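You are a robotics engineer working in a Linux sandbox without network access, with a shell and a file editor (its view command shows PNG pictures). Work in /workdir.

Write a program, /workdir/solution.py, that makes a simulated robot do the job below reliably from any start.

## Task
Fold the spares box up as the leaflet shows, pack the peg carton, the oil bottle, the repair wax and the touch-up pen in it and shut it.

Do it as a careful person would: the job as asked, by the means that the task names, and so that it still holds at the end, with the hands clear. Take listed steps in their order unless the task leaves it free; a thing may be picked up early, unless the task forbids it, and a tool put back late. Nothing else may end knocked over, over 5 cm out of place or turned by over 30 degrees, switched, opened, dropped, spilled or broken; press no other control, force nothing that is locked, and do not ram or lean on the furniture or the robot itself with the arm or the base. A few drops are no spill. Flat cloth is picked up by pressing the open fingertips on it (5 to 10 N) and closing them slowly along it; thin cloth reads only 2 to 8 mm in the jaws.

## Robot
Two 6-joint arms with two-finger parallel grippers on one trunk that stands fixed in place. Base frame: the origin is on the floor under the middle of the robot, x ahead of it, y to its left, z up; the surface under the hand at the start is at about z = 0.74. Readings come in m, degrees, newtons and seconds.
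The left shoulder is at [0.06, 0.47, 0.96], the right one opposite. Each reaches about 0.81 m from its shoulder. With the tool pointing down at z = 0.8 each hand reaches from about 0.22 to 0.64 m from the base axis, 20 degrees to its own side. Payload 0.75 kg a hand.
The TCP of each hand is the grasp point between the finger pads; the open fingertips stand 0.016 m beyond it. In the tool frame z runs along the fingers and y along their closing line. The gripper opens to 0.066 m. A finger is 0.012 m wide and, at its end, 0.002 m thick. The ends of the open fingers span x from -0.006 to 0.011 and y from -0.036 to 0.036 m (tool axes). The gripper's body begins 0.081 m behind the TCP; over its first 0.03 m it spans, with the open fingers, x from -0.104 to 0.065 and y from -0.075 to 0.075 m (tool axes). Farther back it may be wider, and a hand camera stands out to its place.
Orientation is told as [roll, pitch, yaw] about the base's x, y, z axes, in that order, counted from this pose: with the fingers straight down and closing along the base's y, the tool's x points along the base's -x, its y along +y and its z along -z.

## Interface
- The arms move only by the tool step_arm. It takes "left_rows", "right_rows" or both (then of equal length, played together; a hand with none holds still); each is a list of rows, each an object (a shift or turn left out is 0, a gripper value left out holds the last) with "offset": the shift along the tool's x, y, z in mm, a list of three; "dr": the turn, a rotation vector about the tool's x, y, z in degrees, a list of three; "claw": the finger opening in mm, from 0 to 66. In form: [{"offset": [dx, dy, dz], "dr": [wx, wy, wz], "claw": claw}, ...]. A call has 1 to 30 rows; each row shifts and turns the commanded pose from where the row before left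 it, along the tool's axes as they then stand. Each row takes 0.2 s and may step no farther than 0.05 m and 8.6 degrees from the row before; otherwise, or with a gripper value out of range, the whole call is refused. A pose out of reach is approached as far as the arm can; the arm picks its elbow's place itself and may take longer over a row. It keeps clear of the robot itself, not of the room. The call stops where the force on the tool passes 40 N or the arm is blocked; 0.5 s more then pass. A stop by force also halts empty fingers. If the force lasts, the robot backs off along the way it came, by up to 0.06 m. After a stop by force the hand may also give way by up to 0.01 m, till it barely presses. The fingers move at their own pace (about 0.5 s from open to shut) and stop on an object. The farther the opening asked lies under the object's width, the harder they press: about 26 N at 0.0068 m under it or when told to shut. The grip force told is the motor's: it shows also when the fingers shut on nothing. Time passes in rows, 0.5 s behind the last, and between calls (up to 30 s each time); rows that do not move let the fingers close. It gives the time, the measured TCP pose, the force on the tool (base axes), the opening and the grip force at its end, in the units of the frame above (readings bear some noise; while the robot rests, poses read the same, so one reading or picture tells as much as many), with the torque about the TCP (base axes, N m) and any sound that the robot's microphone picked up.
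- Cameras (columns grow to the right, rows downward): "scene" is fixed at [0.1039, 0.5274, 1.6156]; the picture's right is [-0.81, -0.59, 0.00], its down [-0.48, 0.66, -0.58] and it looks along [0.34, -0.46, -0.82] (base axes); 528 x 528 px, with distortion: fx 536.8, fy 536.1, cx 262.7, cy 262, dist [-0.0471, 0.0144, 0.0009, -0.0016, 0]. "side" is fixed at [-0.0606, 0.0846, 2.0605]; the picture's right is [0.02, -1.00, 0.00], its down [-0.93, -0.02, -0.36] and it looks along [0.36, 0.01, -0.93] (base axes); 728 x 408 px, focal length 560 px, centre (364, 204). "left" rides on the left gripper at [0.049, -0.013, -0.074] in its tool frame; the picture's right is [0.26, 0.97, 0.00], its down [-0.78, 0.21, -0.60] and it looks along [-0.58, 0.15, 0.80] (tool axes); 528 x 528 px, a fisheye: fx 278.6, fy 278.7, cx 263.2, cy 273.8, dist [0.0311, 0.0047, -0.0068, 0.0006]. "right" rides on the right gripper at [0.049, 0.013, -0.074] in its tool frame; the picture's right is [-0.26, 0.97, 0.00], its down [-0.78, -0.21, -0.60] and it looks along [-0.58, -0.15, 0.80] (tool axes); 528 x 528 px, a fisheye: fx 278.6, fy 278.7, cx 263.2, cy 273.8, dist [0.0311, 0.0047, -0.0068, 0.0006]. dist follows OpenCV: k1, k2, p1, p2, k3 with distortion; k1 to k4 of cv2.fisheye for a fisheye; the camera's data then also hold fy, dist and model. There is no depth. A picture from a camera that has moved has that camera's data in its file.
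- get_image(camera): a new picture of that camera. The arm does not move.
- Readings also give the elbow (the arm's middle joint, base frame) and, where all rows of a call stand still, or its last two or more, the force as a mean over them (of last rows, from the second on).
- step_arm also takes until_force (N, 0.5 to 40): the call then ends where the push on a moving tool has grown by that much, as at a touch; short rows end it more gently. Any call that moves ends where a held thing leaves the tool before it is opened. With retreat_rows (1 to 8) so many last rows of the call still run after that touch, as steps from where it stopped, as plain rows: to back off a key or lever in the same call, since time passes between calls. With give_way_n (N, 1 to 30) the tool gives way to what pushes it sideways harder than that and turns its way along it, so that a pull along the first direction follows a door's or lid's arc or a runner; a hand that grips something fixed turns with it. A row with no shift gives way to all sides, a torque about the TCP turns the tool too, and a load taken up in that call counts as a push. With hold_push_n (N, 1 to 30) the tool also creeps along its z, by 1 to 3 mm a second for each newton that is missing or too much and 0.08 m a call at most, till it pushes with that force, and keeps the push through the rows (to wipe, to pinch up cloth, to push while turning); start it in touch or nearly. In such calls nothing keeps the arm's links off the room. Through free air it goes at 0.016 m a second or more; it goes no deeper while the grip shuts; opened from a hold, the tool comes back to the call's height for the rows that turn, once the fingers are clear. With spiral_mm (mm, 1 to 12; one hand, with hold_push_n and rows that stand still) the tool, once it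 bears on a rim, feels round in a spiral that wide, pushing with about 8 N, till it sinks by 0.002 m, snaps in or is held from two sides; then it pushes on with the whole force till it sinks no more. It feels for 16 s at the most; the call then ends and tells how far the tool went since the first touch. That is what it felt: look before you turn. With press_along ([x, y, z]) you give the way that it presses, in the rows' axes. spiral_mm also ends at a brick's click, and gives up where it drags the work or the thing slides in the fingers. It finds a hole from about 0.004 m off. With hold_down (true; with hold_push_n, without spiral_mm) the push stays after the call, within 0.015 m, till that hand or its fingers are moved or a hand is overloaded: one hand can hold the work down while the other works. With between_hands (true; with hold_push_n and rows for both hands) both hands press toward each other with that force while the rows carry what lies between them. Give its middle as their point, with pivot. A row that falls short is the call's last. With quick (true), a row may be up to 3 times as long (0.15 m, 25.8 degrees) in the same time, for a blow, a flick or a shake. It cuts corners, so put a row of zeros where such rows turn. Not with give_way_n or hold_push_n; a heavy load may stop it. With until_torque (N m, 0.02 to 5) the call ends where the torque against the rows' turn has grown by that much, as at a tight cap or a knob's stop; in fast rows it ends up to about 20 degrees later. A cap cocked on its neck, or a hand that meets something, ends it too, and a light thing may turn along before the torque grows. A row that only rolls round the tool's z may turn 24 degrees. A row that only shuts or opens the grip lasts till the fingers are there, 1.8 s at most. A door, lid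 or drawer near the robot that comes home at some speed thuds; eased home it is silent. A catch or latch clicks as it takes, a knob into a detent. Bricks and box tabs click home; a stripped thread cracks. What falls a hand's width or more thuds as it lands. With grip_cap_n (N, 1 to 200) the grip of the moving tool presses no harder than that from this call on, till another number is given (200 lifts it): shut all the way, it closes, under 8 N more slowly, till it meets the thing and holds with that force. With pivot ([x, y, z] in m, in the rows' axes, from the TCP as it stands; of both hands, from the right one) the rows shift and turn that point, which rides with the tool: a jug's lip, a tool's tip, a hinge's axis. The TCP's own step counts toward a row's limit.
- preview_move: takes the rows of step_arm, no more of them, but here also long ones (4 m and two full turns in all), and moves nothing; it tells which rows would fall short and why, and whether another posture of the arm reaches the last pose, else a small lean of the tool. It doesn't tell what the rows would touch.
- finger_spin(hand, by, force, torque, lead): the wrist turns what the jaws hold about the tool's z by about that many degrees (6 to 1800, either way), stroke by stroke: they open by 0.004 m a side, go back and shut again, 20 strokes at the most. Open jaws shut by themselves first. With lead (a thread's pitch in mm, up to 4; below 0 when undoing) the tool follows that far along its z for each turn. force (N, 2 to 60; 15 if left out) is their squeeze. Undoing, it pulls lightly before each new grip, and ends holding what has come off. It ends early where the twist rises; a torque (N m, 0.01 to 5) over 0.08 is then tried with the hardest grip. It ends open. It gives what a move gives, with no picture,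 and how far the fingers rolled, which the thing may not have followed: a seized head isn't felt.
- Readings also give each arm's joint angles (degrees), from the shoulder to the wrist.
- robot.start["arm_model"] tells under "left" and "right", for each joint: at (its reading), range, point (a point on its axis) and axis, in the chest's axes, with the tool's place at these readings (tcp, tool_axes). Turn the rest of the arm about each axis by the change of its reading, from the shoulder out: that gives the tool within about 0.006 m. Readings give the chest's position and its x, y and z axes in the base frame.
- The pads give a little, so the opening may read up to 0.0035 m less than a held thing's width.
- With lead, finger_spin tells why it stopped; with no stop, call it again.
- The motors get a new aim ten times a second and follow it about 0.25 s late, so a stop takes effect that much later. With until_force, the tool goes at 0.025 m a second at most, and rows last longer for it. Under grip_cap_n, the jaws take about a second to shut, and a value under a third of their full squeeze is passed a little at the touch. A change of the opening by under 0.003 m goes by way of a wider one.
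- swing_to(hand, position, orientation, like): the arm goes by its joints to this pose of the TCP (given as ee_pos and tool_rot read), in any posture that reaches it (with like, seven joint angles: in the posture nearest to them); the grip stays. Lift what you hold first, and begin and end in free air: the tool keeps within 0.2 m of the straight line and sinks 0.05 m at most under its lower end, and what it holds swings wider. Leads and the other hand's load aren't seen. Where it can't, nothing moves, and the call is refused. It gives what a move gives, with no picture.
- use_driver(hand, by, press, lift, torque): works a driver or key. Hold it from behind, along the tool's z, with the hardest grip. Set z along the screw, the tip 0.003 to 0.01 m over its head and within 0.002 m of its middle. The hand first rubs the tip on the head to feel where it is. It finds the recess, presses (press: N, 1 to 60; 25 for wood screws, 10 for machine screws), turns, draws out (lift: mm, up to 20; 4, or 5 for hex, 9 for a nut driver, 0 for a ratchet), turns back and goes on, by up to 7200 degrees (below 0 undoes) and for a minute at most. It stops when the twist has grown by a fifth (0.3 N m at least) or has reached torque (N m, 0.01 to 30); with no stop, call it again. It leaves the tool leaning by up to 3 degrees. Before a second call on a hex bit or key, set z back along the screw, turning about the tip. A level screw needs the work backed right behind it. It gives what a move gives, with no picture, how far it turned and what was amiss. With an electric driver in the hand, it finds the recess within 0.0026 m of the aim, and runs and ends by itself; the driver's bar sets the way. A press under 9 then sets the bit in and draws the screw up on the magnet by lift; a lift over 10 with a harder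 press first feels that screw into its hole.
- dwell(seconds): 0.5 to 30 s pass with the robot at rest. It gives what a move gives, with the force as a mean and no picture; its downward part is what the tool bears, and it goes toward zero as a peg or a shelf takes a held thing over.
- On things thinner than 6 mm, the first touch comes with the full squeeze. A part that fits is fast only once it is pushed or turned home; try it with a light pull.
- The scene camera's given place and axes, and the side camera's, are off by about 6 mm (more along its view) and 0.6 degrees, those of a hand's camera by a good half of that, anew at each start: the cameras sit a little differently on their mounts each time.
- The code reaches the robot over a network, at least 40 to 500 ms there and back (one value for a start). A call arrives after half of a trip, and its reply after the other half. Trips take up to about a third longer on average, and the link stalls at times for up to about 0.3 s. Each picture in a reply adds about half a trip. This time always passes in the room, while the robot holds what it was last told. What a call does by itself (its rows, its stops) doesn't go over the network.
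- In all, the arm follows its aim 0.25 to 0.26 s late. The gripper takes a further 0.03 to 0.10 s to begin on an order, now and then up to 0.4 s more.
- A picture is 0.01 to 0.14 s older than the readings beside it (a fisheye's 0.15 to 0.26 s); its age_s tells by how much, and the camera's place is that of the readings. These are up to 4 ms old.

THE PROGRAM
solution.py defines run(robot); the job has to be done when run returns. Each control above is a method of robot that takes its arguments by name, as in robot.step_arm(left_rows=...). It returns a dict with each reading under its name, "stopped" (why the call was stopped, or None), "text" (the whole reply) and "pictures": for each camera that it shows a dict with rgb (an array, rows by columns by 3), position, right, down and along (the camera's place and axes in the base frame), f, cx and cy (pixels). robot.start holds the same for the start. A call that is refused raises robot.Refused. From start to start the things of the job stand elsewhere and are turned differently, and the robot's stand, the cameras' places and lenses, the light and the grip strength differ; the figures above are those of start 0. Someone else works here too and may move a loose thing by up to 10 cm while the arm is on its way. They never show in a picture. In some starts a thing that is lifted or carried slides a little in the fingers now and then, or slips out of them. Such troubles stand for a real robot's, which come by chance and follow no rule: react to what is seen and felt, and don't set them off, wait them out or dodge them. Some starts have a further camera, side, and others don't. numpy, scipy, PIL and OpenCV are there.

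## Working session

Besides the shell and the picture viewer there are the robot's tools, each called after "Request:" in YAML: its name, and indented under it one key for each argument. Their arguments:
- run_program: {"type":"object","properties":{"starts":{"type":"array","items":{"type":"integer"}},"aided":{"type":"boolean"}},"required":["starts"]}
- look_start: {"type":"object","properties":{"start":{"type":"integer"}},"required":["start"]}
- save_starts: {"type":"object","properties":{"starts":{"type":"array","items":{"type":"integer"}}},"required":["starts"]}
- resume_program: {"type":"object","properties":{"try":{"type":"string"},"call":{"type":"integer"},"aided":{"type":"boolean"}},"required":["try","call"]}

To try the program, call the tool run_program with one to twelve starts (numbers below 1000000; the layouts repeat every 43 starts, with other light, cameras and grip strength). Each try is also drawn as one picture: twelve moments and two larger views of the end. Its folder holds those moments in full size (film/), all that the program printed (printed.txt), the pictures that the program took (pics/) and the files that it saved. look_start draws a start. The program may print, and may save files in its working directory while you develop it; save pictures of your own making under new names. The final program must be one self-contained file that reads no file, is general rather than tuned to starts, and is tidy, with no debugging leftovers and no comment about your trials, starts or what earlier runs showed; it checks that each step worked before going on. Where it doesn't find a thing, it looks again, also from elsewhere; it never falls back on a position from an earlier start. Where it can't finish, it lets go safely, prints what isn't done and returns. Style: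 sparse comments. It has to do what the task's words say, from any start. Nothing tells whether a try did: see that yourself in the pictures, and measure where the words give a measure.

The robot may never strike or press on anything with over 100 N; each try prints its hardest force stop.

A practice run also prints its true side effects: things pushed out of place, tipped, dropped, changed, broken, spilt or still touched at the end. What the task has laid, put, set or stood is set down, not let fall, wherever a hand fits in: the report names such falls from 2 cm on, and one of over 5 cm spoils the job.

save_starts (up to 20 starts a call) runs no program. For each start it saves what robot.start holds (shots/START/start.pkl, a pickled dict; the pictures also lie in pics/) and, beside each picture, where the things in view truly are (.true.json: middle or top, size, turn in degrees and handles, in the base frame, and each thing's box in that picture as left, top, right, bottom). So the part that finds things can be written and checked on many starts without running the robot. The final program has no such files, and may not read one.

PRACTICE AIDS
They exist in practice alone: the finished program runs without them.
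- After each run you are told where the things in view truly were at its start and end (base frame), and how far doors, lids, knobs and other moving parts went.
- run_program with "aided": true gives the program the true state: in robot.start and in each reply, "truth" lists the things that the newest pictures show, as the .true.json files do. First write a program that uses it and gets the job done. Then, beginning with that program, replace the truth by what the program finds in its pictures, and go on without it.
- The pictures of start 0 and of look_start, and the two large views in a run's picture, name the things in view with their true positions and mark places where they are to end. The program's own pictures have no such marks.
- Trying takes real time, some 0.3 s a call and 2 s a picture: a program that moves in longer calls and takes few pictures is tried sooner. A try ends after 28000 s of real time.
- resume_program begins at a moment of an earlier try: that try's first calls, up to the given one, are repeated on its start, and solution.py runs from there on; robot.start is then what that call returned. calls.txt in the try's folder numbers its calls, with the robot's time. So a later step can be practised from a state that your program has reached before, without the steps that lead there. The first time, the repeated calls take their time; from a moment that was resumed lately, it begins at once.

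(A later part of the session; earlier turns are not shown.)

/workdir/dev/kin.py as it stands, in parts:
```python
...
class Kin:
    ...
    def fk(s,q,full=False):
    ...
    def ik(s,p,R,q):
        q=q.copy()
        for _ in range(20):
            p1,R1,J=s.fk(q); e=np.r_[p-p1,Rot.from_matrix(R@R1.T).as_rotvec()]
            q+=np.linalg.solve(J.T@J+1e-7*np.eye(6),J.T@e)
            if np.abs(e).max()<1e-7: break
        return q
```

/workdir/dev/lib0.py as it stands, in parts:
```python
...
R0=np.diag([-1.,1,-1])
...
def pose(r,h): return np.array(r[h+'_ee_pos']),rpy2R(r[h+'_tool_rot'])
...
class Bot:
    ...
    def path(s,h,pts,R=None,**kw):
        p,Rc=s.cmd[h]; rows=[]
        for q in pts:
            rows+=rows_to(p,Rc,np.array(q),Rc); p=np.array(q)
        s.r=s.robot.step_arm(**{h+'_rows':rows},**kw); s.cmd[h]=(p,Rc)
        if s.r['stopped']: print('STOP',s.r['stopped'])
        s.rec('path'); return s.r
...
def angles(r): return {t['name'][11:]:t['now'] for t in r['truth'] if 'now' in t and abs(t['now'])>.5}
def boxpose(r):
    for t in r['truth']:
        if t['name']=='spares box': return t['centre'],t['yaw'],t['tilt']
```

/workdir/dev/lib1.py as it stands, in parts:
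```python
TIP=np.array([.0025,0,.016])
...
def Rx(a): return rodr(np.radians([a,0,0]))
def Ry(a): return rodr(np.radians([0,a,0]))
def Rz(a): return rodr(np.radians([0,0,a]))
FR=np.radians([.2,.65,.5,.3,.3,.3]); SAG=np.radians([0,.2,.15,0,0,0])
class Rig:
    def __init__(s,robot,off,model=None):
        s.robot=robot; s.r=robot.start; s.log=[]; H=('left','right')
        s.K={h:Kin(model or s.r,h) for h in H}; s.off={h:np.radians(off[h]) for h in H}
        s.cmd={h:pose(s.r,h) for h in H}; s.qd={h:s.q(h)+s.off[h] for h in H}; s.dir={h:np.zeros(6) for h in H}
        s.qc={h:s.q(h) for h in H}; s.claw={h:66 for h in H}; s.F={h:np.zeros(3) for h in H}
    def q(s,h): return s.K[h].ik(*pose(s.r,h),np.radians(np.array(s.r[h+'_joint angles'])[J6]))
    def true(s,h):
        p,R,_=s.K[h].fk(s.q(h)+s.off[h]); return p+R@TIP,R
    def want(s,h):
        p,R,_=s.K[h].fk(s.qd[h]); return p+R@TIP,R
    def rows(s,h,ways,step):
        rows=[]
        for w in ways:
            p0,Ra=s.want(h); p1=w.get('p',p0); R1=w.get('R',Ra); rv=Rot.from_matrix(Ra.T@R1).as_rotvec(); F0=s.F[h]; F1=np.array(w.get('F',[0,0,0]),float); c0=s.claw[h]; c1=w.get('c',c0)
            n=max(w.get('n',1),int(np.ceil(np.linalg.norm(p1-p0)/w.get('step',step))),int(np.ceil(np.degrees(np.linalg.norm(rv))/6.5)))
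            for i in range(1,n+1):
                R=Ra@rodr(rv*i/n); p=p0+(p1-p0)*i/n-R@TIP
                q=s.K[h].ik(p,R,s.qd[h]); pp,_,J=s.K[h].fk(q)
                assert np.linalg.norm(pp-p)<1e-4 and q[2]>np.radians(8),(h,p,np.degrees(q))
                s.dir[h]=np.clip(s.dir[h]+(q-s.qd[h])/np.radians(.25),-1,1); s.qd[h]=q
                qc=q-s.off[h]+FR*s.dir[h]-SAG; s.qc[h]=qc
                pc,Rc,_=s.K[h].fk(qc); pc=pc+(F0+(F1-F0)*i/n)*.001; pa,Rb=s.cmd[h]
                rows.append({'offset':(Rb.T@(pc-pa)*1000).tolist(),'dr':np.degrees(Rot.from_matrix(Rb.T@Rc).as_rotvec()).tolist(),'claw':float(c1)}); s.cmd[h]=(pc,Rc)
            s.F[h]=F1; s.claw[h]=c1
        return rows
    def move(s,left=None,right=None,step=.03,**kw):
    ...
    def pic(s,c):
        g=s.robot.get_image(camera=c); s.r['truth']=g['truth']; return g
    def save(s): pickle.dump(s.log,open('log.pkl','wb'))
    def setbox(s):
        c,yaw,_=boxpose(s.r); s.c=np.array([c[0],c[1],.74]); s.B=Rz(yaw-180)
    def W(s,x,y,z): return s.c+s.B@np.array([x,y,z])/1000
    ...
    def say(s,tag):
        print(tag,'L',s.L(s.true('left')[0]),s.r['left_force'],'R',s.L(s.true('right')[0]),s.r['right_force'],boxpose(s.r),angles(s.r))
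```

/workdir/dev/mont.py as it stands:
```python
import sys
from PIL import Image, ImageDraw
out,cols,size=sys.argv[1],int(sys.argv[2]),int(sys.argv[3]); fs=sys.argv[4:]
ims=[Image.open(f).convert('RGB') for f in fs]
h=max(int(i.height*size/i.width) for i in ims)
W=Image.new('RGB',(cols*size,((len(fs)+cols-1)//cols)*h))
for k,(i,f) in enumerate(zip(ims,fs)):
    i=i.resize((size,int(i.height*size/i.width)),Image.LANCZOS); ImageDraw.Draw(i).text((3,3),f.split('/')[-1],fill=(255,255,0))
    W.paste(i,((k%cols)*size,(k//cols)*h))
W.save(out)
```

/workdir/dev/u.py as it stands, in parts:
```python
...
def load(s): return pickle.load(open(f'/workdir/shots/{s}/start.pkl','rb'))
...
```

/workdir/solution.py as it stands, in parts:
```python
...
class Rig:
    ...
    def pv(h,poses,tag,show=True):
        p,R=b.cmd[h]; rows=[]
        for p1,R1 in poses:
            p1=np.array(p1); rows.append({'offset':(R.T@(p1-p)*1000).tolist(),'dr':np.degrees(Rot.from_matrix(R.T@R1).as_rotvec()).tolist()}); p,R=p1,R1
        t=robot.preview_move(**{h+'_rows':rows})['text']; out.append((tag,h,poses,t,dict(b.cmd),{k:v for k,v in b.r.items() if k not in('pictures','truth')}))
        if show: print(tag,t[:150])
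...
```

View /workdir/v/a.png

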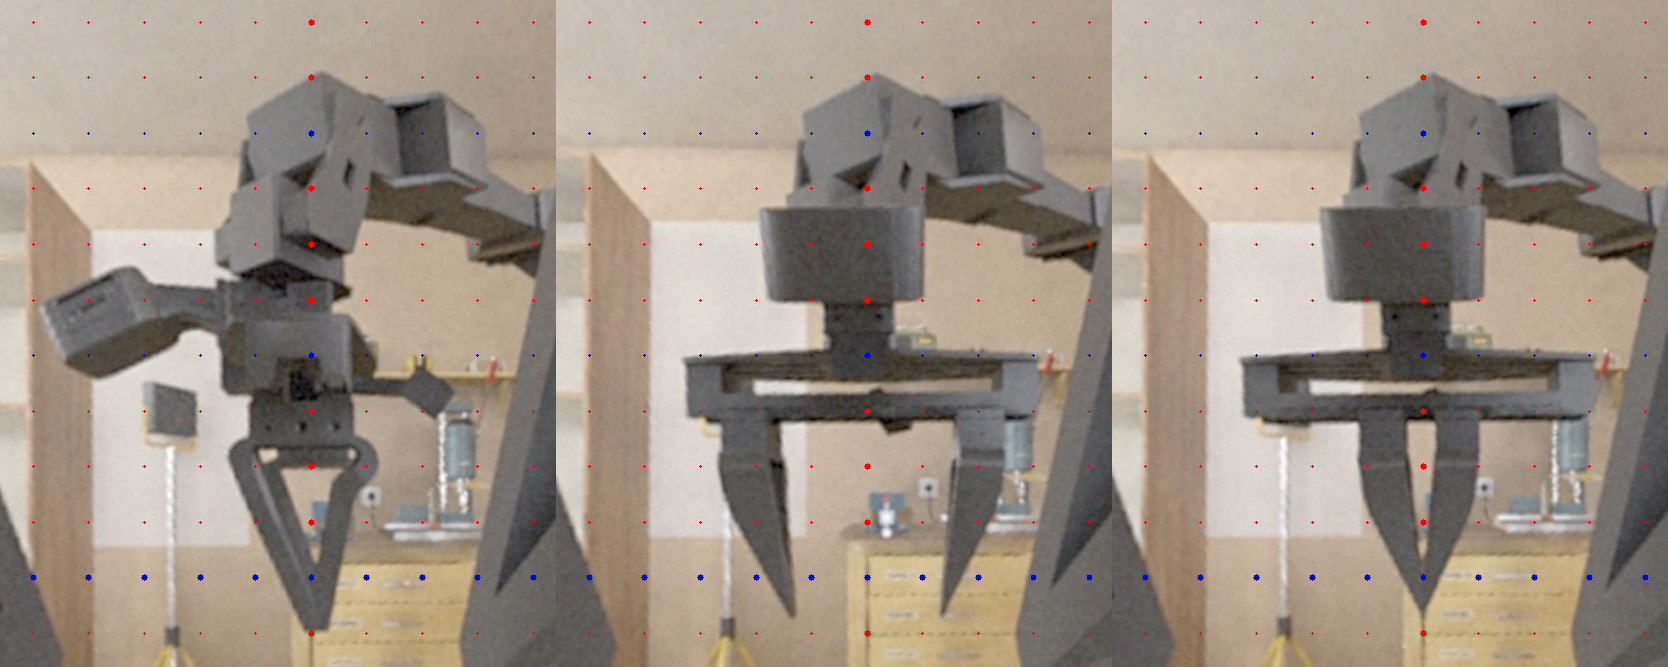

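Request:
run_program:
  starts: [16]
  aided: true

```text
start 16: the program ran to its end; ended at 205 s after 526 calls; force stops 0; side effects: none; picture: runs/005_start16/film.png
truly, at the start (base frame, m): spares box middle [0.39, -0.015, 0.741], turned 166.0 degrees; peg carton middle [0.272, 0.236, 0.753], turned 25.0 degrees; spares box inside top [0.39, -0.017, 0.743], turned 166.0 degrees; oil bottle middle [0.418, 0.223, 0.753], turned -143.0 degrees; repair wax middle [0.542, 0.26, 0.751], turned 44.0 degrees; touch-up pen middle [0.552, 0.176, 0.748], turned 179.0 degrees; screw-in leg middle [0.35, 0.325, 0.789], turned -90.0 degrees; screw-in leg middle [0.35, 0.412, 0.789], turned -90.0 degrees; screw-in leg middle [0.26, 0.325, 0.789], turned -90.0 degrees; screw-in leg middle [0.26, 0.412, 0.789], turned -90.0 degrees; orange locking pin middle [0.44, 0.365, 0.759], turned -90.0 degrees; orange locking pin middle [0.44, 0.415, 0.759], turned -90.0 degrees; orange locking pin middle [0.49, 0.365, 0.759], turned -90.0 degrees; orange locking pin middle [0.49, 0.415, 0.759], turned -90.0 degrees; spares box right back ear middle [0.254, -0.084, 0.741], turned to 0.0 degrees (shut 90.0, open 0.0); spares box right side middle [0.278, 0.013, 0.741], turned to 0.0 degrees (shut 90.0, open 0.0)
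truly, at the end (base frame, m): spares box middle [0.39, -0.015, 0.741], turned 166.0 degrees; peg carton middle [0.272, 0.236, 0.753], turned 25.0 degrees; spares box inside top [0.39, -0.017, 0.743], turned 166.0 degrees; oil bottle middle [0.418, 0.223, 0.753], turned -143.0 degrees; repair wax middle [0.542, 0.26, 0.751], turned 44.0 degrees; touch-up pen middle [0.552, 0.176, 0.748], turned 179.0 degrees; spares box front wall middle [0.415, 0.082, 0.741], turned to -0.0 degrees (shut 90.0, open 0.0); spares box wall top middle [0.421, 0.109, 0.741], turned to -0.0 degrees (shut 90.0, open 0.0); spares box right front ear middle [0.303, 0.112, 0.741], turned to -0.0 degrees (shut 90.0, open 0.0); spares box inner wall middle [0.428, 0.135, 0.741], turned to 0.0 degrees (shut 90.0, open 0.0); spares box right side middle [0.278, 0.013, 0.741], turned to 0.0 degrees (shut 90.0, open 0.0); spares box left front ear middle [0.527, 0.056, 0.741], turned to -0.0 degrees (shut 90.0, open 0.0); spares box left side middle [0.502, -0.044, 0.741], turned to 0.0 degrees (shut 90.0, open 0.0); spares box back wall middle [0.365, -0.113, 0.741], turned to -0.0 degrees (shut 90.0, open 0.0); spares box right back ear middle [0.254, -0.084, 0.741], turned to 0.0 degrees (shut 90.0, open 0.0); spares box lid flap middle [0.32, -0.294, 0.741], turned to 0.0 degrees (shut 90.0, open 0.0)
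truly, parts that move: spares box right back ear turns from 90 (shut) to 0 (open) degrees: 0 at the start, 0 to 0 on the way, 0 at the end; spares box right side turns from 90 (shut) to 0 (open) degrees: 0 at the start, 0 to 0 on the way, 0 at the end; spares box back wall turns from 90 (shut) to 0 (open) degrees: -0 at the start, -0 to -0 on the way, -0 at the end; spares box lid turns from 90 (shut) to 0 (open) degrees: 0 at the start, 0 to 0 on the way, 0 at the end; spares box left back ear turns from 90 (shut) to 0 (open) degrees: 0 at the start, 0 to 0 on the way, 0 at the end; spares box right lid wing turns from 90 (shut) to 0 (open) degrees: 0 at the start, 0 to 0 on the way, 0 at the end; spares box lid flap turns from 90 (shut) to 0 (open) degrees: 0 at the start, 0 to 0 on the way, 0 at the end; spares box left lid wing turns from 90 (shut) to 0 (open) degrees: 0 at the start, 0 to 0 on the way, 0 at the end
row 3 (row 3: the arm would meet the robot's body; short by 0.13 m and 0.0 degrees; no clear posture reaches the last pos
('back', 0.8, 180) right hand would fall short: row 3 (row 3: the arm would meet the robot's body; short by 0.095 m and 0.0 degrees; no clear posture reaches the last po
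('back', 0.84, 0) right hand would fall short: row 3 (row 3: the arm would meet the robot's body; short by 0.086 m and 0.0 degrees; no clear posture reaches the last po
('back', 0.84, 90) right hand would fall short: row 3 (row 3: the arm would meet the robot's body; short by 0.112 m and 0.0 degrees; no clear posture reaches the last po
('back', 0.84, 180) right hand would fall short: row 3 (row 3: the arm would meet the robot's body; short by 0.08 m and 0.0 degrees; no clear posture reaches the last pos
('back', 0.72, 0) right hand would fall short: row 3 (row 3: the arm would meet the robot's body; short by 0.141 m and 0.0 degrees; no clear posture reaches the last po
('back', 0.72, 90) right hand would fall short: row 3 (row 3: the arm would meet the robot's body; short by 0.151 m and 0.0 degrees; no clear posture reaches the last po
('back', 0.72, 180) right hand would fall short: row 3 (row 3: the arm would meet the robot's body; short by 0.186 m and 0.0 degrees; no clear posture reaches the last po
('back', 0.68, 0) right hand would fall short: row 3 (row 3: the arm would meet the robot's body; short by 0.138 m and 0.0 degrees; no clear posture reaches the last po
('back', 0.68, 90) right hand would fall short: row 3 (row 3: the arm would meet the robot's body; short by 0.151 m and 0.0 degrees; no clear posture reaches the last po
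('back', 0.68, 180) right hand would fall short: row 3 (row 3: the arm would meet the robot's body; short by 0.19 m and 0.0 degrees; no clear posture reaches the last pos
hand right hand would fall short: row 3 (row 3: the arm would meet the other arm; short by 0.037 m and 0.0 degrees; no clear posture reaches the last pose 
hand every row is in reach
hand right hand would fall short: row 3 (row 3: the arm would meet the other arm; short by 0.03 m and 0.0 degrees; no clear posture reaches the last pose f
hand right hand would fall short: row 3 (row 3: the arm would meet the other arm; short by 0.042 m and 0.0 degrees; no clear posture reaches the last pose 
hand right hand would fall short: row 3 (row 3: the arm would meet the other arm; short by 0.066 m and 0.0 degrees; no clear posture reaches the last pose 
hand every row is in reach
```

```bash
cd /workdir && grep -E "down|back" runs/005_start16/printed.txt | sed -e 's/right hand would fall short//' -e 's/the arm would meet the//' | cut -c1-95 | head -17; cat > dev/hand.py <<'E'
import numpy as np, itertools
from scipy.spatial import ConvexHull, cKDTree
def boxv(x,y,z): return np.array(list(itertools.product(x,y,z)),float)
def hulls(h,claw):
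    f=np.vstack([boxv((-3,8),(0,2.5),(17,)),boxv((-20,16),(3,18),(-20,)),boxv((-31,25),(6,27),(-50,)),boxv((-22,17),(7,27),(-78,))])
    s=1 if h=='right' else -1
    d=np.array([[x,y,z] for x,z in[(-117,-118),(-100,-91),(-62,-110),(-78,-138)] for y in(-22,22)])
    a=np.arange(8)*np.pi/4
    H=dict(f1=f+[0,claw/2,0],f2=(f+[0,claw/2,0])*[1,-1,1],rail=boxv((-20,15),(-75,75),(-103,-79)),motor=boxv((-35,20),(-25,25),(-135,-100)),neck=boxv((-70,-30),(-12,12),(-130,-110)),d405=d,cam=boxv((40,65),(13*s-11,13*s+11),(-97,-74)),
        wrist=np.array([[34*np.cos(t),34*np.sin(t),z] for t in a for z in(-135,-222)]))
    return {k:v/1000 for k,v in H.items()}
def cloud(v,step=.003):
    P=[]
    for t in v[ConvexHull(v).simplices]:
        n=int(max(np.linalg.norm(t-np.roll(t,1,0),axis=1))/step)+1
        w=np.array([(i,j,n-i-j) for i in range(n+1) for j in range(n+1-i)])/n; P.append(w@t)
    P=np.vstack(P); _,i=np.unique(np.round(P/step),axis=0,return_index=True); return np.vstack([P[i],v])
_C={}
def handcloud(h,claw,step=.003):
    k=(h,round(claw),step)
    if k not in _C:
        c={n:cloud(v,step) for n,v in hulls(h,claw).items()}; _C[k]=(np.vstack(list(c.values())),np.concatenate([[n]*len(v) for n,v in c.items()]))
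    return _C[k]
E
cat > /tmp/d.py <<'E'
import sys,re; sys.path.insert(0,'/workdir/dev')
from fit0 import *; from hand import *
O=pickle.load(open('/workdir/runs/005_start16/pv.pkl','rb'))
CR,NR=handcloud('right',66); CL,NL=handcloud('left',66)
pl=[];D={}
for tag,h,poses,t,cmd,r in O:
    m=re.search(r"row 3 \(row 3: the arm would meet the (robot's body|other arm); short by ([\d.]+) m and 0.0",t)
    if not m or 'row 2' in t or 'row 1' in t: continue
    a,b=np.array(poses[1][0]),np.array(poses[2][0]); p=b+(a-b)/np.linalg.norm(a-b)*float(m[2]); P=CR@poses[2][1].T+p
    if m[1][0]=='r': pl.append(P)
    else:
        pL,RL=pose(r,'left'); d,i=cKDTree(CL@RL.T+pL).query(P); k=d.argmin(); D.setdefault(tuple(sorted((str(NR[k]).strip('12'),str(NL[i[k]]).strip('12')))),[]).append(round(d[k]*1000))
for k,v in sorted(D.items()): print(k,sorted(v))
def dist(P,x): return np.hypot(np.maximum(P[:,0]-x[0],0),np.maximum(np.maximum(P[:,2]-x[1],x[3]-P[:,2]),0))
sol=least_squares(lambda x:[dist(P,x).min()-x[2] for P in pl],[.17,.825,.02,.79],loss='soft_l1',f_scale=.002); print(sol.x)
D={}
for P in pl: d=dist(P,sol.x); D.setdefault(str(NR[d.argmin()]),[]).append(round(d.min()*1000))
for k,v in sorted(D.items()): print(k,len(v),np.percentile(v,[0,10,50,90,100]))
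E
python3 /tmp/d.py
```

```text
('down', [0, 0, 0]) : row 3 (row 3:  robot's body; short by 0.049 m and 0.0 degrees; no clear p
('down', [0, 45, 0]) : row 1, 3 (row 1: joint 5 at its end (1 is at the shoulder); short by 0.0
('down', [0, -45, 0]) : row 3 (row 3:  robot's body; short by 0.049 m and 0.0 degrees; no clear
('down', [45, 0, 0]) : row 3 (row 3: the arm can't take that pose from this posture; short by 0
('down', [60, 0, 0]) : row 2, 3 (row 2: the arm can't take that pose from this posture; short b
('down', [70, 0, 90]) : row 2, 3 (row 2: joint 4, 6 at its end (1 is at the shoulder); short by
('down', [45, 0, 90]) : row 3 (row 3: the arm can't take that pose from this posture; short by 
('down', [50, 0, -90]) : row 2, 3 (row 2: joint 6 at its end (1 is at the shoulder); short by 0
('back', 0.76, 0) : row 3 (row 3:  robot's body; short by 0.13 m and 0.0 degrees; no clear post
('back', 0.76, 90) : row 3 (row 3:  robot's body; short by 0.135 m and 0.0 degrees; no clear po
('back', 0.76, 180) : row 3 (row 3:  robot's body; short by 0.103 m and 0.0 degrees; no clear p
('back', 0.8, 0) : row 3 (row 3:  robot's body; short by 0.094 m and 0.0 degrees; no clear post
('back', 0.8, 90) : row 3 (row 3:  robot's body; short by 0.13 m and 0.0 degrees; no clear post
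('back', 0.8, 180) : row 3 (row 3:  robot's body; short by 0.095 m and 0.0 degrees; no clear po
('back', 0.84, 0) : row 3 (row 3:  robot's body; short by 0.086 m and 0.0 degrees; no clear pos
('back', 0.84, 90) : row 3 (row 3:  robot's body; short by 0.112 m and 0.0 degrees; no clear po
('back', 0.84, 180) : row 3 (row 3:  robot's body; short by 0.08 m and 0.0 degrees; no clear po
('cam', 'd405') [0, 0, 7]
('cam', 'f') [0, 0, 0, 0, 0, 1, 1, 1, 1, 1, 3]
('cam', 'motor') [0, 0, 0, 1]
('cam', 'rail') [0, 0, 0, 0, 0, 0, 0, 4]
('cam', 'wrist') [0, 1, 2]
('d405', 'd405') [0, 0, 0, 0, 0, 0, 0, 1, 3, 5]
('d405', 'f') [0, 0, 0, 0, 0, 1, 5]
('d405', 'motor') [0, 0, 0, 0, 0, 0, 0, 0, 0, 0, 0, 0, 0, 0, 0, 0, 0, 1, 1, 1]
('d405', 'neck') [0, 0, 0, 0, 0, 0]
('d405', 'rail') [0, 0, 0, 0, 0, 0, 0, 0, 0, 0, 0, 0, 0, 0, 1, 1, 1, 4, 6]
('d405', 'wrist') [0, 0, 0, 0, 0, 1, 1, 1, 1, 2, 2, 2, 3, 3, 8, 8, 8, 9, 9, 9, 10]
('f', 'f') [0, 0, 0, 0, 0, 0, 0, 0, 0, 0, 0, 0, 0, 0, 0, 0, 0, 0, 0, 0, 0, 1, 1, 1, 1, 1, 1, 10]
('f', 'motor') [0, 0, 0, 0, 0, 0, 0, 0, 0, 0, 1]
('f', 'neck') [0]
('f', 'rail') [0, 0, 0, 0, 0, 0, 0, 0, 0, 0, 0, 0, 0, 0, 0, 0, 0, 0, 0, 0, 0, 0, 0, 0, 0, 0, 0, 0, 0, 0, 0, 0, 0, 0, 0, 0, 0, 0, 0, 1, 1, 1, 1]
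('motor', 'rail') [0, 0, 0, 0, 0, 0, 0]
('neck', 'rail') [0, 0, 0, 0, 1]
('rail', 'rail') [0, 0, 0]
[0.1831 0.8501 0.     0.7735]
cam 14 [0. 0. 0. 0. 0.]
d405 3 [0. 0. 0. 0. 0.]
f1 62 [0. 0. 0. 0. 0.]
f2 22 [0. 0. 0. 0. 0.]
rail 37 [0. 0. 0. 0. 0.]
wrist 1 [0. 0. 0. 0. 0.]
```

```bash
cd /workdir
cat > /tmp/e.py <<'E'
import sys,re; sys.path.insert(0,'/workdir/dev')
from fit0 import *
L=pickle.load(open('/workdir/runs/004_start16/log.pkl','rb')); K=Kin(load(16),'left')
np.set_printoptions(precision=2)
for e,f in zip(L[1:7],[0,5,10,20,30,20]):
    r=e['r']; p,R,_=K.fk(e['qc']['left']); qc=K.ik(p-[0,0,f/1000],R,e['qc']['left']); q=K.ik(*pose(r,'left'),qc); J=K.fk(q)[2]
    tau=J.T@np.r_[r.get('left_mean force',r['left_force']),r['left_wrist_torque']]
    print(np.degrees(q-qc),tau,tau/(q-qc),r['left_wrist_torque'])
E
python3 /tmp/e.py
```

```text
[-0.14 -0.3  -0.   -1.25  0.38  1.04] [ 0.74 -0.73  0.4   0.03  0.69 -0.01] [  -312.91    139.25 -35449.55     -1.2     103.9      -0.49] [0.04, 0.06, -0.06]
[-0.16 -0.69 -0.04 -0.81  0.49  1.11] [ 0.01 -2.78 -0.05  0.09  1.03  0.02] [ -4.4  230.54  70.4   -6.42 120.49   0.8 ] [0.07, 0.15, -0.1]
[-0.2  -1.07 -0.22 -0.67  0.78  1.3 ] [ 0.13 -5.44 -0.76  0.42  1.65  0.06] [-37.53 290.24 193.05 -36.24 121.16   2.84] [0.05, 0.28, -0.13]
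[-0.22 -1.93 -0.39 -0.24  1.08  1.81] [ 0.06 -9.4  -1.78  0.82  2.54  0.18] [ -15.15  279.28  260.7  -198.83  135.06    5.57] [0.18, 0.51, -0.19]
[-0.25 -2.87 -0.43  0.05  1.36  2.48] [  0.03 -12.51  -2.59   1.18   3.24   0.27] [  -6.21  249.51  344.78 1481.28  136.95    6.16] [0.21, 0.67, -0.21]
[-0.17 -1.56 -0.91  0.55  0.85  1.46] [-0.06 -9.49 -3.91  1.44  1.31  0.23] [ 18.66 348.61 246.14 149.17  88.9    9.19] [0.02, 0.48, -0.07]
```

```bash
cd /workdir && python3 - <<'E'
s=open('dev/lib1.py').read()
s=s.replace("qc=q-s.off[h]+FR*s.dir[h]-SAG; s.qc[h]=qc","F=F0+(F1-F0)*i/n; qc=q-s.off[h]+FR*s.dir[h]-SAG+J.T@np.r_[F,np.cross(R@TIP,F)]/KP; s.qc[h]=qc")
s=s.replace("pc=pc+(F0+(F1-F0)*i/n)*.001; ","").replace("class Rig","KP=np.array([150,265,240,50,125,10.])\nclass Rig")
s=s.replace("print(tag,'L',s.L(s.true('left')[0]),s.r['left_force'],'R',s.L(s.true('right')[0]),s.r['right_force'],boxpose(s.r),angles(s.r))","c,y,t=boxpose(s.r); I=lambda v:','.join(str(int(round(x))) for x in v)\n        print(tag,'| L',I(s.L(s.true('left')[0])),'F',I(s.r['left_force']),'| R',I(s.L(s.true('right')[0])),'F',I(s.r['right_force']),'| box',I([*s.L(np.array(c)),y,t]),' '.join(''.join(w[0] for w in k.split())+str(int(round(v))) for k,v in sorted(angles(s.r).items())))")
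open('dev/lib1.py','w').write(s)
E
cat dev/lib0.py dev/kin.py dev/lib1.py > solution.py; cat >> solution.py <<'E'
def run(robot):
    g=Rig(robot,dict(right=[0.2,0.2,-0.3,-0.2,0,1.0],left=[-0.9,-0.4,0.3,2.7,-0.2,-1.4])); g.setbox(); W=g.W; B=g.B
    RL=B@Rx(-40)@Rz(-90)@R0; RR=B@Ry(-10)@Rx(25)@Rz(90)@R0
    g.move(left=[dict(p=W(0,150,200),R=RL,c=50),dict(p=W(0,55,30))],right=[dict(p=W(-115,-40,200),R=RR),dict(p=W(-115,-40,40))]); g.say('above')
    g.move(left=[dict(p=W(0,55,7))],step=.008); g.say('touch')
    for f in [5,12]:
        g.move(left=[dict(F=[0,0,-f],n=3),dict(F=[0,0,-f],n=3)]); g.say(f'press {f}')
    g.pic('right')
    fy=RR[:,1]*np.sign(RR[:,1]@B[:,0])*.033
    def tip(x,z): return W(x,-30,z)+fy
    for z in [10,4,2,0]:
        g.move(right=[dict(p=tip(-148,z))],step=.008); g.say(f'down {z}')
    for x in [-142,-139,-136,-133]:
        g.move(right=[dict(p=tip(x,1))],step=.003); g.say(f'in {x}')
    g.pic('right')
    for z in [4,8,14,20]:
        g.move(right=[dict(p=tip(-133,z))],step=.003); g.say(f'up {z}')
    g.pic('right');g.pic('scene')
    def arc(a): return dict(p=tip(-91.5-36*np.cos(np.radians(a)),3+36*np.sin(np.radians(a))))
    for a in [45,60,90,110,130,150]:
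        g.move(right=[arc(b) for b in range(20,a+1,5)]); g.say(f'arc {a}')
        g.move(right=[arc(b) for b in range(a,14,-10)]); g.say(f'  back')
    g.r=robot.dwell(seconds=10); g.say('10s')
    g.r=robot.dwell(seconds=30); g.say('30s')
    g.pic('right');g.pic('scene');g.pic('left')
    g.save()
E
```

```text
(no output)
```

Request:
run_program:
  starts: [0]
  aided: true

```text
start 0: the program ran to its end; ended at 113 s after 37 calls; force stops 0; side effects: spares is still touched; picture: runs/006_start0/film.png
truly, at the start (base frame, m): spares box middle [0.433, 0.044, 0.741], turned 166.0 degrees; peg carton middle [0.334, 0.289, 0.753], turned -97.0 degrees; spares box inside top [0.433, 0.042, 0.743], turned 166.0 degrees; oil bottle middle [0.425, 0.281, 0.753], turned -155.0 degrees; repair wax middle [0.241, 0.292, 0.751], turned -103.0 degrees; touch-up pen middle [0.543, 0.294, 0.748], turned 3.0 degrees; screw-in leg middle [0.35, 0.462, 0.789], turned -90.0 degrees; screw-in leg middle [0.35, 0.375, 0.789], turned -90.0 degrees; spares box right back ear middle [0.297, -0.025, 0.741], turned to 0.0 degrees (shut 90.0, open 0.0); spares box right side middle [0.321, 0.072, 0.741], turned to 0.0 degrees (shut 90.0, open 0.0); screw-in leg middle [0.26, 0.462, 0.789], turned -90.0 degrees; screw-in leg middle [0.26, 0.375, 0.789], turned -90.0 degrees; spares box right lid wing middle [0.283, -0.124, 0.741], turned to 0.0 degrees (shut 90.0, open 0.0); spares box back wall middle [0.409, -0.054, 0.741], turned to -0.0 degrees (shut 90.0, open 0.0); orange locking pin middle [0.44, 0.465, 0.759], turned -90.0 degrees; orange locking pin middle [0.44, 0.415, 0.759], turned -90.0 degrees
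truly, at the end (base frame, m): spares box middle [0.435, 0.042, 0.741], turned 166.0 degrees; peg carton middle [0.334, 0.289, 0.753], turned -97.0 degrees; spares box inside top [0.435, 0.041, 0.743], turned 166.0 degrees; oil bottle middle [0.425, 0.281, 0.753], turned -155.0 degrees; repair wax middle [0.241, 0.292, 0.751], turned -103.0 degrees; touch-up pen middle [0.543, 0.294, 0.748], turned 3.0 degrees; spares box front wall middle [0.46, 0.14, 0.742], turned to 0.0 degrees (shut 90.0, open 0.0); spares box right side middle [0.323, 0.071, 0.741], turned to 0.0 degrees (shut 90.0, open 0.0); spares box wall top middle [0.466, 0.167, 0.742], turned to -0.0 degrees (shut 90.0, open 0.0); spares box right back ear middle [0.298, -0.026, 0.742], turned to 0.0 degrees (shut 90.0, open 0.0); spares box inner wall middle [0.473, 0.193, 0.742], turned to -0.0 degrees (shut 90.0, open 0.0); spares box right front ear middle [0.348, 0.17, 0.742], turned to 0.0 degrees (shut 90.0, open 0.0); spares box left front ear middle [0.572, 0.113, 0.742], turned to 0.0 degrees (shut 90.0, open 0.0); spares box back wall middle [0.41, -0.055, 0.741], turned to 0.0 degrees (shut 90.0, open 0.0); spares box left side middle [0.547, 0.014, 0.741], turned to 0.0 degrees (shut 90.0, open 0.0); spares box right lid wing middle [0.284, -0.125, 0.741], turned to 0.0 degrees (shut 90.0, open 0.0)
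truly, parts that move: spares box right back ear turns from 90 (shut) to 0 (open) degrees: 0 at the start, 0 to 0 on the way, 0 at the end; spares box right side turns from 90 (shut) to 0 (open) degrees: 0 at the start, 0 to 0 on the way, 0 at the end; spares box right lid wing turns from 90 (shut) to 0 (open) degrees: 0 at the start, 0 to 0 on the way, 0 at the end; spares box back wall turns from 90 (shut) to 0 (open) degrees: -0 at the start, -0 to -0 on the way, 0 at the end; spares box front wall turns from 90 (shut) to 0 (open) degrees: -0 at the start, -0 to -0 on the way, 0 at the end; spares box wall top turns from 90 (shut) to 0 (open) degrees: -0 at the start, -0 to -0 on the way, -0 at the end; spares box inner wall turns from 90 (shut) to 0 (open) degrees: 0 at the start, 0 to 0 on the way, -0 at the end; spares box right front ear turns from 90 (shut) to 0 (open) degrees: -0 at the start, -0 to -0 on the way, 0 at the end
above | L 0,54,29 F -3,2,1 | R -114,-40,42 F 0,0,1 | box 0,0,1,166,0 
touch | L 2,54,8 F -3,2,4 | R -114,-41,41 F 0,1,0 | box 1,-1,1,166,0 
press 5 | L 2,53,8 F -6,3,12 | R -114,-41,40 F 0,0,1 | box 1,-1,1,166,0 
press 12 | L 2,53,8 F -2,2,19 | R -114,-41,40 F -1,-1,2 | box 1,-1,1,166,0 
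down 10 | L 3,53,8 F -3,3,21 | R -113,-28,20 F -1,-3,2 | box 1,-1,1,166,0 
down 4 | L 3,53,8 F -2,2,20 | R -113,-27,13 F -1,-3,1 | box 1,-1,1,166,0 
down 2 | L 3,53,8 F -4,2,20 | R -113,-26,13 F -1,-1,2 | box 1,-1,1,166,0 
down 0 | L 3,53,8 F -2,3,20 | R -113,-27,10 F -2,-3,2 | box 1,-1,1,166,0 
in -142 | L 3,53,8 F -4,3,20 | R -109,-27,10 F 0,-2,1 | box 1,-1,1,166,0 
in -139 | L 3,53,8 F -4,3,19 | R -106,-28,10 F -1,-3,1 | box 1,-1,1,166,0 
in -136 | L 3,53,8 F -5,3,19 | R -105,-27,10 F -2,-3,2 | box 1,-1,1,166,0 
in -133 | L 3,53,8 F -4,4,20 | R -105,-27,10 F -1,-1,2 | box 1,-1,1,166,0 
up 4 | L 3,53,8 F -4,4,19 | R -102,-29,10 F 0,1,-1 | box 1,-1,1,166,0 
up 8 | L 3,53,8 F -5,4,20 | R -100,-30,12 F 1,1,-2 | box 1,-1,1,166,0 
up 14 | L 3,53,8 F -4,4,19 | R -100,-29,19 F 2,2,-2 | box 1,-1,1,166,0 
up 20 | L 3,53,8 F -4,2,20 | R -100,-30,23 F 0,0,-2 | box 1,-1,1,166,0 
arc 45 | L 3,53,8 F -3,3,19 | R -85,-29,31 F 0,0,-2 | box 1,-1,1,166,0 
  back | L 3,53,8 F -4,3,18 | R -94,-29,21 F 0,0,1 | box 1,-1,1,166,0 
arc 60 | L 3,53,8 F -4,3,20 | R -78,-30,38 F 0,1,-2 | box 1,-1,1,166,0 
  back | L 3,53,8 F -3,2,20 | R -92,-29,23 F 0,1,0 | box 1,-1,1,166,0 
arc 90 | L 3,53,8 F -4,2,20 | R -59,-30,45 F -2,-1,0 | box 2,0,1,166,0 
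  back | L 3,53,8 F -4,2,20 | R -94,-29,22 F 0,0,1 | box 2,0,1,166,0 
arc 110 | L 3,53,8 F -4,3,19 | R -48,-28,45 F -2,-3,0 | box 2,0,1,166,0 
  back | L 3,53,8 F -3,2,21 | R -93,-28,24 F 1,0,2 | box 2,0,1,166,0 
arc 130 | L 3,53,8 F -2,1,20 | R -37,-28,39 F -2,-3,0 | box 2,0,1,166,0 
  back | L 3,53,8 F -2,2,20 | R -93,-28,24 F -1,0,2 | box 2,0,1,166,0 
arc 150 | L 3,53,8 F -3,2,19 | R -29,-27,30 F -2,-4,2 | box 2,-2,1,166,0 
  back | L 3,53,8 F -2,2,19 | R -94,-29,24 F 0,0,1 | box 2,-2,1,166,0 
10s | L 4,53,8 F -2,1,20 | R -95,-30,21 F 0,-1,0 | box 2,-2,1,166,0 
30s | L 4,53,8 F -2,1,20 | R -96,-32,18 F 0,-1,1 | box 2,-2,1,166,0
```

```bash
cd /workdir && head -18 runs/006_start0/printed.txt | cut -c1-260; python3 dev/mont.py v/a.png 3 500 $(ls runs/006_start0/pics/*.png | tail -3)
```

```text
above | L 0,54,29 F -3,2,1 | R -114,-40,42 F 0,0,1 | box 0,0,1,166,0 
touch | L 2,54,8 F -3,2,4 | R -114,-41,41 F 0,1,0 | box 1,-1,1,166,0 
press 5 | L 2,53,8 F -6,3,12 | R -114,-41,40 F 0,0,1 | box 1,-1,1,166,0 
press 12 | L 2,53,8 F -2,2,19 | R -114,-41,40 F -1,-1,2 | box 1,-1,1,166,0 
down 10 | L 3,53,8 F -3,3,21 | R -113,-28,20 F -1,-3,2 | box 1,-1,1,166,0 
down 4 | L 3,53,8 F -2,2,20 | R -113,-27,13 F -1,-3,1 | box 1,-1,1,166,0 
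down 2 | L 3,53,8 F -4,2,20 | R -113,-26,13 F -1,-1,2 | box 1,-1,1,166,0 
down 0 | L 3,53,8 F -2,3,20 | R -113,-27,10 F -2,-3,2 | box 1,-1,1,166,0 
in -142 | L 3,53,8 F -4,3,20 | R -109,-27,10 F 0,-2,1 | box 1,-1,1,166,0 
in -139 | L 3,53,8 F -4,3,19 | R -106,-28,10 F -1,-3,1 | box 1,-1,1,166,0 
in -136 | L 3,53,8 F -5,3,19 | R -105,-27,10 F -2,-3,2 | box 1,-1,1,166,0 
in -133 | L 3,53,8 F -4,4,20 | R -105,-27,10 F -1,-1,2 | box 1,-1,1,166,0 
up 4 | L 3,53,8 F -4,4,19 | R -102,-29,10 F 0,1,-1 | box 1,-1,1,166,0 
up 8 | L 3,53,8 F -5,4,20 | R -100,-30,12 F 1,1,-2 | box 1,-1,1,166,0 
up 14 | L 3,53,8 F -4,4,19 | R -100,-29,19 F 2,2,-2 | box 1,-1,1,166,0 
up 20 | L 3,53,8 F -4,2,20 | R -100,-30,23 F 0,0,-2 | box 1,-1,1,166,0 
arc 45 | L 3,53,8 F -3,3,19 | R -85,-29,31 F 0,0,-2 | box 1,-1,1,166,0 
  back | L 3,53,8 F -4,3,18 | R -94,-29,21 F 0,0,1 | box 1,-1,1,166,0 
```

View /workdir/v/a.png

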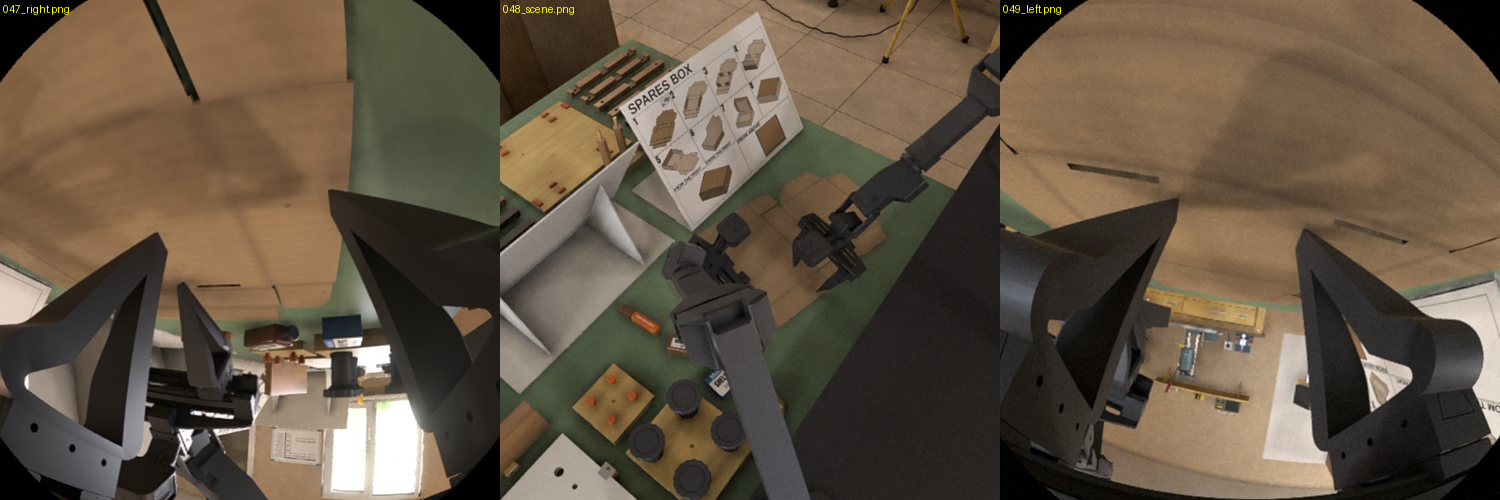

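```bash
cd /workdir && cat dev/lib0.py dev/kin.py dev/lib1.py > solution.py; cat >> solution.py <<'E'
def run(robot):
    g=Rig(robot,dict(right=[0.2,0.2,-0.3,-0.2,0,1.0],left=[-0.9,-0.4,0.3,2.7,-0.2,-1.4])); g.setbox(); W=g.W; B=g.B
    RL=B@Rx(-40)@Rz(-90)@R0; RR=B@Ry(-10)@Rx(25)@Rz(90)@R0
    g.move(left=[dict(p=W(0,150,200),R=RL,c=50),dict(p=W(0,55,30))],right=[dict(p=W(-115,-40,200),R=RR),dict(p=W(-115,-40,40))])
    g.move(left=[dict(p=W(0,55,8)),dict(F=[0,0,-10],n=3)],step=.008)
    g.pic('right')
    A=lambda:angles(g.r).get('right side',0)
    for sc,lean in [(10,0),(10,25),(22,0),(22,25),(33,0),(33,25)]:
      for push in [4,12]:
        g.setbox()
        RR=B@Ry(-sc)@Rx(lean)@Rz(90)@R0
        fy=RR[:,1]*np.sign(RR[:,1]@B[:,0])*.033
        def tip(x,z): return W(x,0,z+6*np.sin(np.radians(lean)))+fy
        P=lambda:g.L(g.true('right')[0]-fy)[[0,2]]
        g.move(right=[dict(p=tip(-148,15),R=RR),dict(p=tip(-148,0),step=.005),dict(F=[0,0,-4],n=2)]); o=[P(),g.r['right_force'][2]]
        g.move(right=[dict(p=tip(-140+push,0),F=[0,0,-3])],step=.002); o+=[P(),g.r['right_force'],A()]
        g.move(right=[dict(p=tip(-140+push,10))],step=.002); o+=[P(),A()]
        g.move(right=[dict(p=tip(-155,10))],step=.01); o+=[A()]
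        print(sc,lean,push,*o)
    g.pic('right');g.pic('scene');g.pic('left')
    g.save()
E
```

```text
(no output)
```

Request:
run_program:
  starts: [0]
  aided: true

```text
start 0: the program ran to its end; ended at 111 s after 54 calls; force stops 0; side effects: spares is still touched; picture: runs/007_start0/film.png
truly, at the start (base frame, m): spares box middle [0.433, 0.044, 0.741], turned 166.0 degrees; peg carton middle [0.334, 0.289, 0.753], turned -97.0 degrees; spares box inside top [0.433, 0.042, 0.743], turned 166.0 degrees; oil bottle middle [0.425, 0.281, 0.753], turned -155.0 degrees; repair wax middle [0.241, 0.292, 0.751], turned -103.0 degrees; touch-up pen middle [0.543, 0.294, 0.748], turned 3.0 degrees; screw-in leg middle [0.35, 0.462, 0.789], turned -90.0 degrees; screw-in leg middle [0.35, 0.375, 0.789], turned -90.0 degrees; spares box right back ear middle [0.297, -0.025, 0.741], turned to 0.0 degrees (shut 90.0, open 0.0); spares box right side middle [0.321, 0.072, 0.741], turned to 0.0 degrees (shut 90.0, open 0.0); screw-in leg middle [0.26, 0.462, 0.789], turned -90.0 degrees; screw-in leg middle [0.26, 0.375, 0.789], turned -90.0 degrees; spares box right lid wing middle [0.283, -0.124, 0.741], turned to 0.0 degrees (shut 90.0, open 0.0); spares box back wall middle [0.409, -0.054, 0.741], turned to -0.0 degrees (shut 90.0, open 0.0); orange locking pin middle [0.44, 0.465, 0.759], turned -90.0 degrees; orange locking pin middle [0.44, 0.415, 0.759], turned -90.0 degrees
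truly, at the end (base frame, m): spares box middle [0.437, 0.042, 0.741], turned 167.0 degrees; peg carton middle [0.334, 0.289, 0.753], turned -97.0 degrees; spares box inside top [0.437, 0.041, 0.743], turned 167.0 degrees; oil bottle middle [0.425, 0.281, 0.753], turned -155.0 degrees; repair wax middle [0.241, 0.292, 0.751], turned -103.0 degrees; touch-up pen middle [0.543, 0.294, 0.748], turned 3.0 degrees; spares box front wall middle [0.461, 0.14, 0.742], turned to 0.0 degrees (shut 90.0, open 0.0); spares box right side middle [0.325, 0.069, 0.742], turned to 0.6 degrees (shut 90.0, open 0.0); spares box wall top middle [0.467, 0.167, 0.742], turned to -0.0 degrees (shut 90.0, open 0.0); spares box inner wall middle [0.473, 0.193, 0.742], turned to -0.0 degrees (shut 90.0, open 0.0); spares box right back ear middle [0.301, -0.028, 0.742], turned to -0.0 degrees (shut 90.0, open 0.0); spares box right front ear middle [0.349, 0.169, 0.742], turned to 0.0 degrees (shut 90.0, open 0.0); spares box left front ear middle [0.573, 0.115, 0.742], turned to 0.0 degrees (shut 90.0, open 0.0); spares box left side middle [0.55, 0.015, 0.742], turned to 0.0 degrees (shut 90.0, open 0.0); spares box back wall middle [0.414, -0.056, 0.741], turned to 0.0 degrees (shut 90.0, open 0.0); spares box right lid wing middle [0.288, -0.127, 0.741], turned to 0.0 degrees (shut 90.0, open 0.0)
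truly, parts that move: spares box right back ear turns from 90 (shut) to 0 (open) degrees: 0 at the start, 0 to 0 on the way, -0 at the end; spares box right side turns from 90 (shut) to 0 (open) degrees: 0 at the start, 0 to 1.4 on the way, 0.6 at the end; spares box right lid wing turns from 90 (shut) to 0 (open) degrees: 0 at the start, 0 to 0 on the way, 0 at the end; spares box back wall turns from 90 (shut) to 0 (open) degrees: -0 at the start, -0 to -0 on the way, 0 at the end; spares box front wall turns from 90 (shut) to 0 (open) degrees: -0 at the start, -0 to -0 on the way, 0 at the end; spares box wall top turns from 90 (shut) to 0 (open) degrees: -0 at the start, -0 to -0 on the way, -0 at the end; spares box inner wall turns from 90 (shut) to 0 (open) degrees: 0 at the start, 0 to 0 on the way, -0 at the end; spares box right front ear turns from 90 (shut) to 0 (open) degrees: -0 at the start, -0 to -0 on the way, 0 at the end
10 0 4 [-147.1   -1.3] 5.0 [-142.4   -1.5] [-4.0, -6.0, 2.7] 0 [-133.    21.6] 0 0
  !! right hand out of reach, approached as far as the arm can row 9 (row 9: joint 2 at its end (1 is at the shoulder); short by 0.003 m and 0.0 degrees)
10 0 12 [-144.3   -1.5] 10.8 [-141.6   -1.6] [-3.2, -5.7, 3.6] 0 [-132.    8.] 0 0
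10 25 4 [-153.8    1.5] 10.3 [-150.4    1.1] [-1.4, -1.7, 1.4] 0 [-140.2    9.8] 0 0
10 25 12 [-151.     1.5] 4.0 [-149.    1.] [-5.1, -2.4, 4.5] 0 [-135.3    7.1] 1.3 1.3
22 0 4 [-153.9   -0.9] 4.0 [-153.9   -1. ] [-3.9, -3.3, 4.0] 1.3 [-139.1    6. ] 1.4 1.4
22 0 12 [-152.7   -0.9] 9.3 [-149.8   -0.9] [-5.5, -5.7, 4.8] 1.4 [-134.5    6.4] 1.4 1.4
22 25 4 [-154.     1.9] 11.4 [-151.5    1.9] [-3.1, -4.4, 4.6] 1.4 [-140.3   12.4] 1.3 1.3
22 25 12 [-150.    2.] 6.1 [-146.6    1.7] [-5.5, -4.2, 5.8] 1.3 [-132.    11.8] 0.7 0.7
33 0 4 [-153.9   -0.4] 5.1 [-154.1   -0.3] [-4.1, -0.6, 7.0] 0.7 [-139.     5.6] 0.8 0.8
33 0 12 [-151.7   -0.4] 6.7 [-150.8   -0.6] [-5.7, -3.1, 11.3] 0.8 [-130.6    5.6] 0 0
33 25 4 [-151.8    2.3] 6.1 [-150.8    2.2] [-4.6, -5.1, 5.0] 0 [-140.     9.8] 0.6 0.6
33 25 12 [-150.7    2. ] 7.1 [-148.4    2.3] [-4.5, -5.2, 6.8] 0.6 [-131.3   10.1] 0.6 0.6
```

```bash
cd /workdir && cat >> dev/lib1.py <<'E'
    def relax(s,h,**w):
        s.qd[h]=s.q(h)+s.off[h]; s.dir[h]=np.zeros(6); s.F[h]=np.zeros(3)
E
cat dev/lib0.py dev/kin.py dev/lib1.py > solution.py; cat >> solution.py <<'E'
def run(robot):
    g=Rig(robot,dict(right=[0.2,0.2,-0.3,-0.2,0,1.0],left=[-0.9,-0.4,0.3,2.7,-0.2,-1.4])); g.setbox(); W=g.W; B=g.B
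    RL=B@Rx(-40)@Rz(-90)@R0; RR=B@Ry(-10)@Rx(25)@Rz(90)@R0
    g.move(left=[dict(p=W(0,150,200),R=RL,c=50),dict(p=W(0,55,30))],right=[dict(p=W(-115,-40,200),R=RR),dict(p=W(-115,-40,40))])
    g.move(left=[dict(p=W(0,55,8)),dict(F=[0,0,-10],n=3)],step=.008)
    g.pic('right')
    A=lambda:angles(g.r).get('right side',0)
    for sc,lean in [(7,15),(7,35),(15,15),(15,35),(30,0),(30,25)]:
      for push in [3,8]:
        g.setbox()
        RR=B@Ry(-sc)@Rx(lean)@Rz(90)@R0
        ey=RR[:,1]*np.sign(RR[:,1]@B[:,0]); fy=ey*.033
        def tip(x,z): return W(x,-20,z+6*np.sin(np.radians(lean)))+fy
        P=lambda:g.L(g.true('right')[0]-ey*g.r['right_grip_width']/2)[[0,2]]
        g.move(right=[dict(p=tip(-144,15),R=RR,c=66),dict(p=tip(-144,-4),step=.004)]); o=[P(),g.r['right_force'][2]]
        g.relax('right'); x=P()[0]
        g.move(right=[dict(n=2),dict(c=66-2*(-140-x+push),n=2)]); o+=[P(),g.r['right_force'],A()]
        p=g.want('right')[0]
        g.move(right=[dict(p=p+B@[.002,0,.005])],step=.001); o+=[P(),A()]
        g.move(right=[dict(p=p+B@[.003,0,.010])],step=.001); o+=[P(),A(),g.r['right_force']]
        g.move(right=[dict(c=66),dict(p=tip(-155,10))],step=.01); o+=[A()]
        print(sc,lean,push,*o)
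        if A()>1.5:
            g.move(right=[dict(p=tip(-155,25)),dict(p=tip(-130,25)),dict(p=tip(-130,0),step=.005),dict(p=tip(-130,25))],step=.01); print('flat',A())
    g.pic('right');g.pic('scene');g.pic('left')
    g.save()
E
```

```text
(no output)
```

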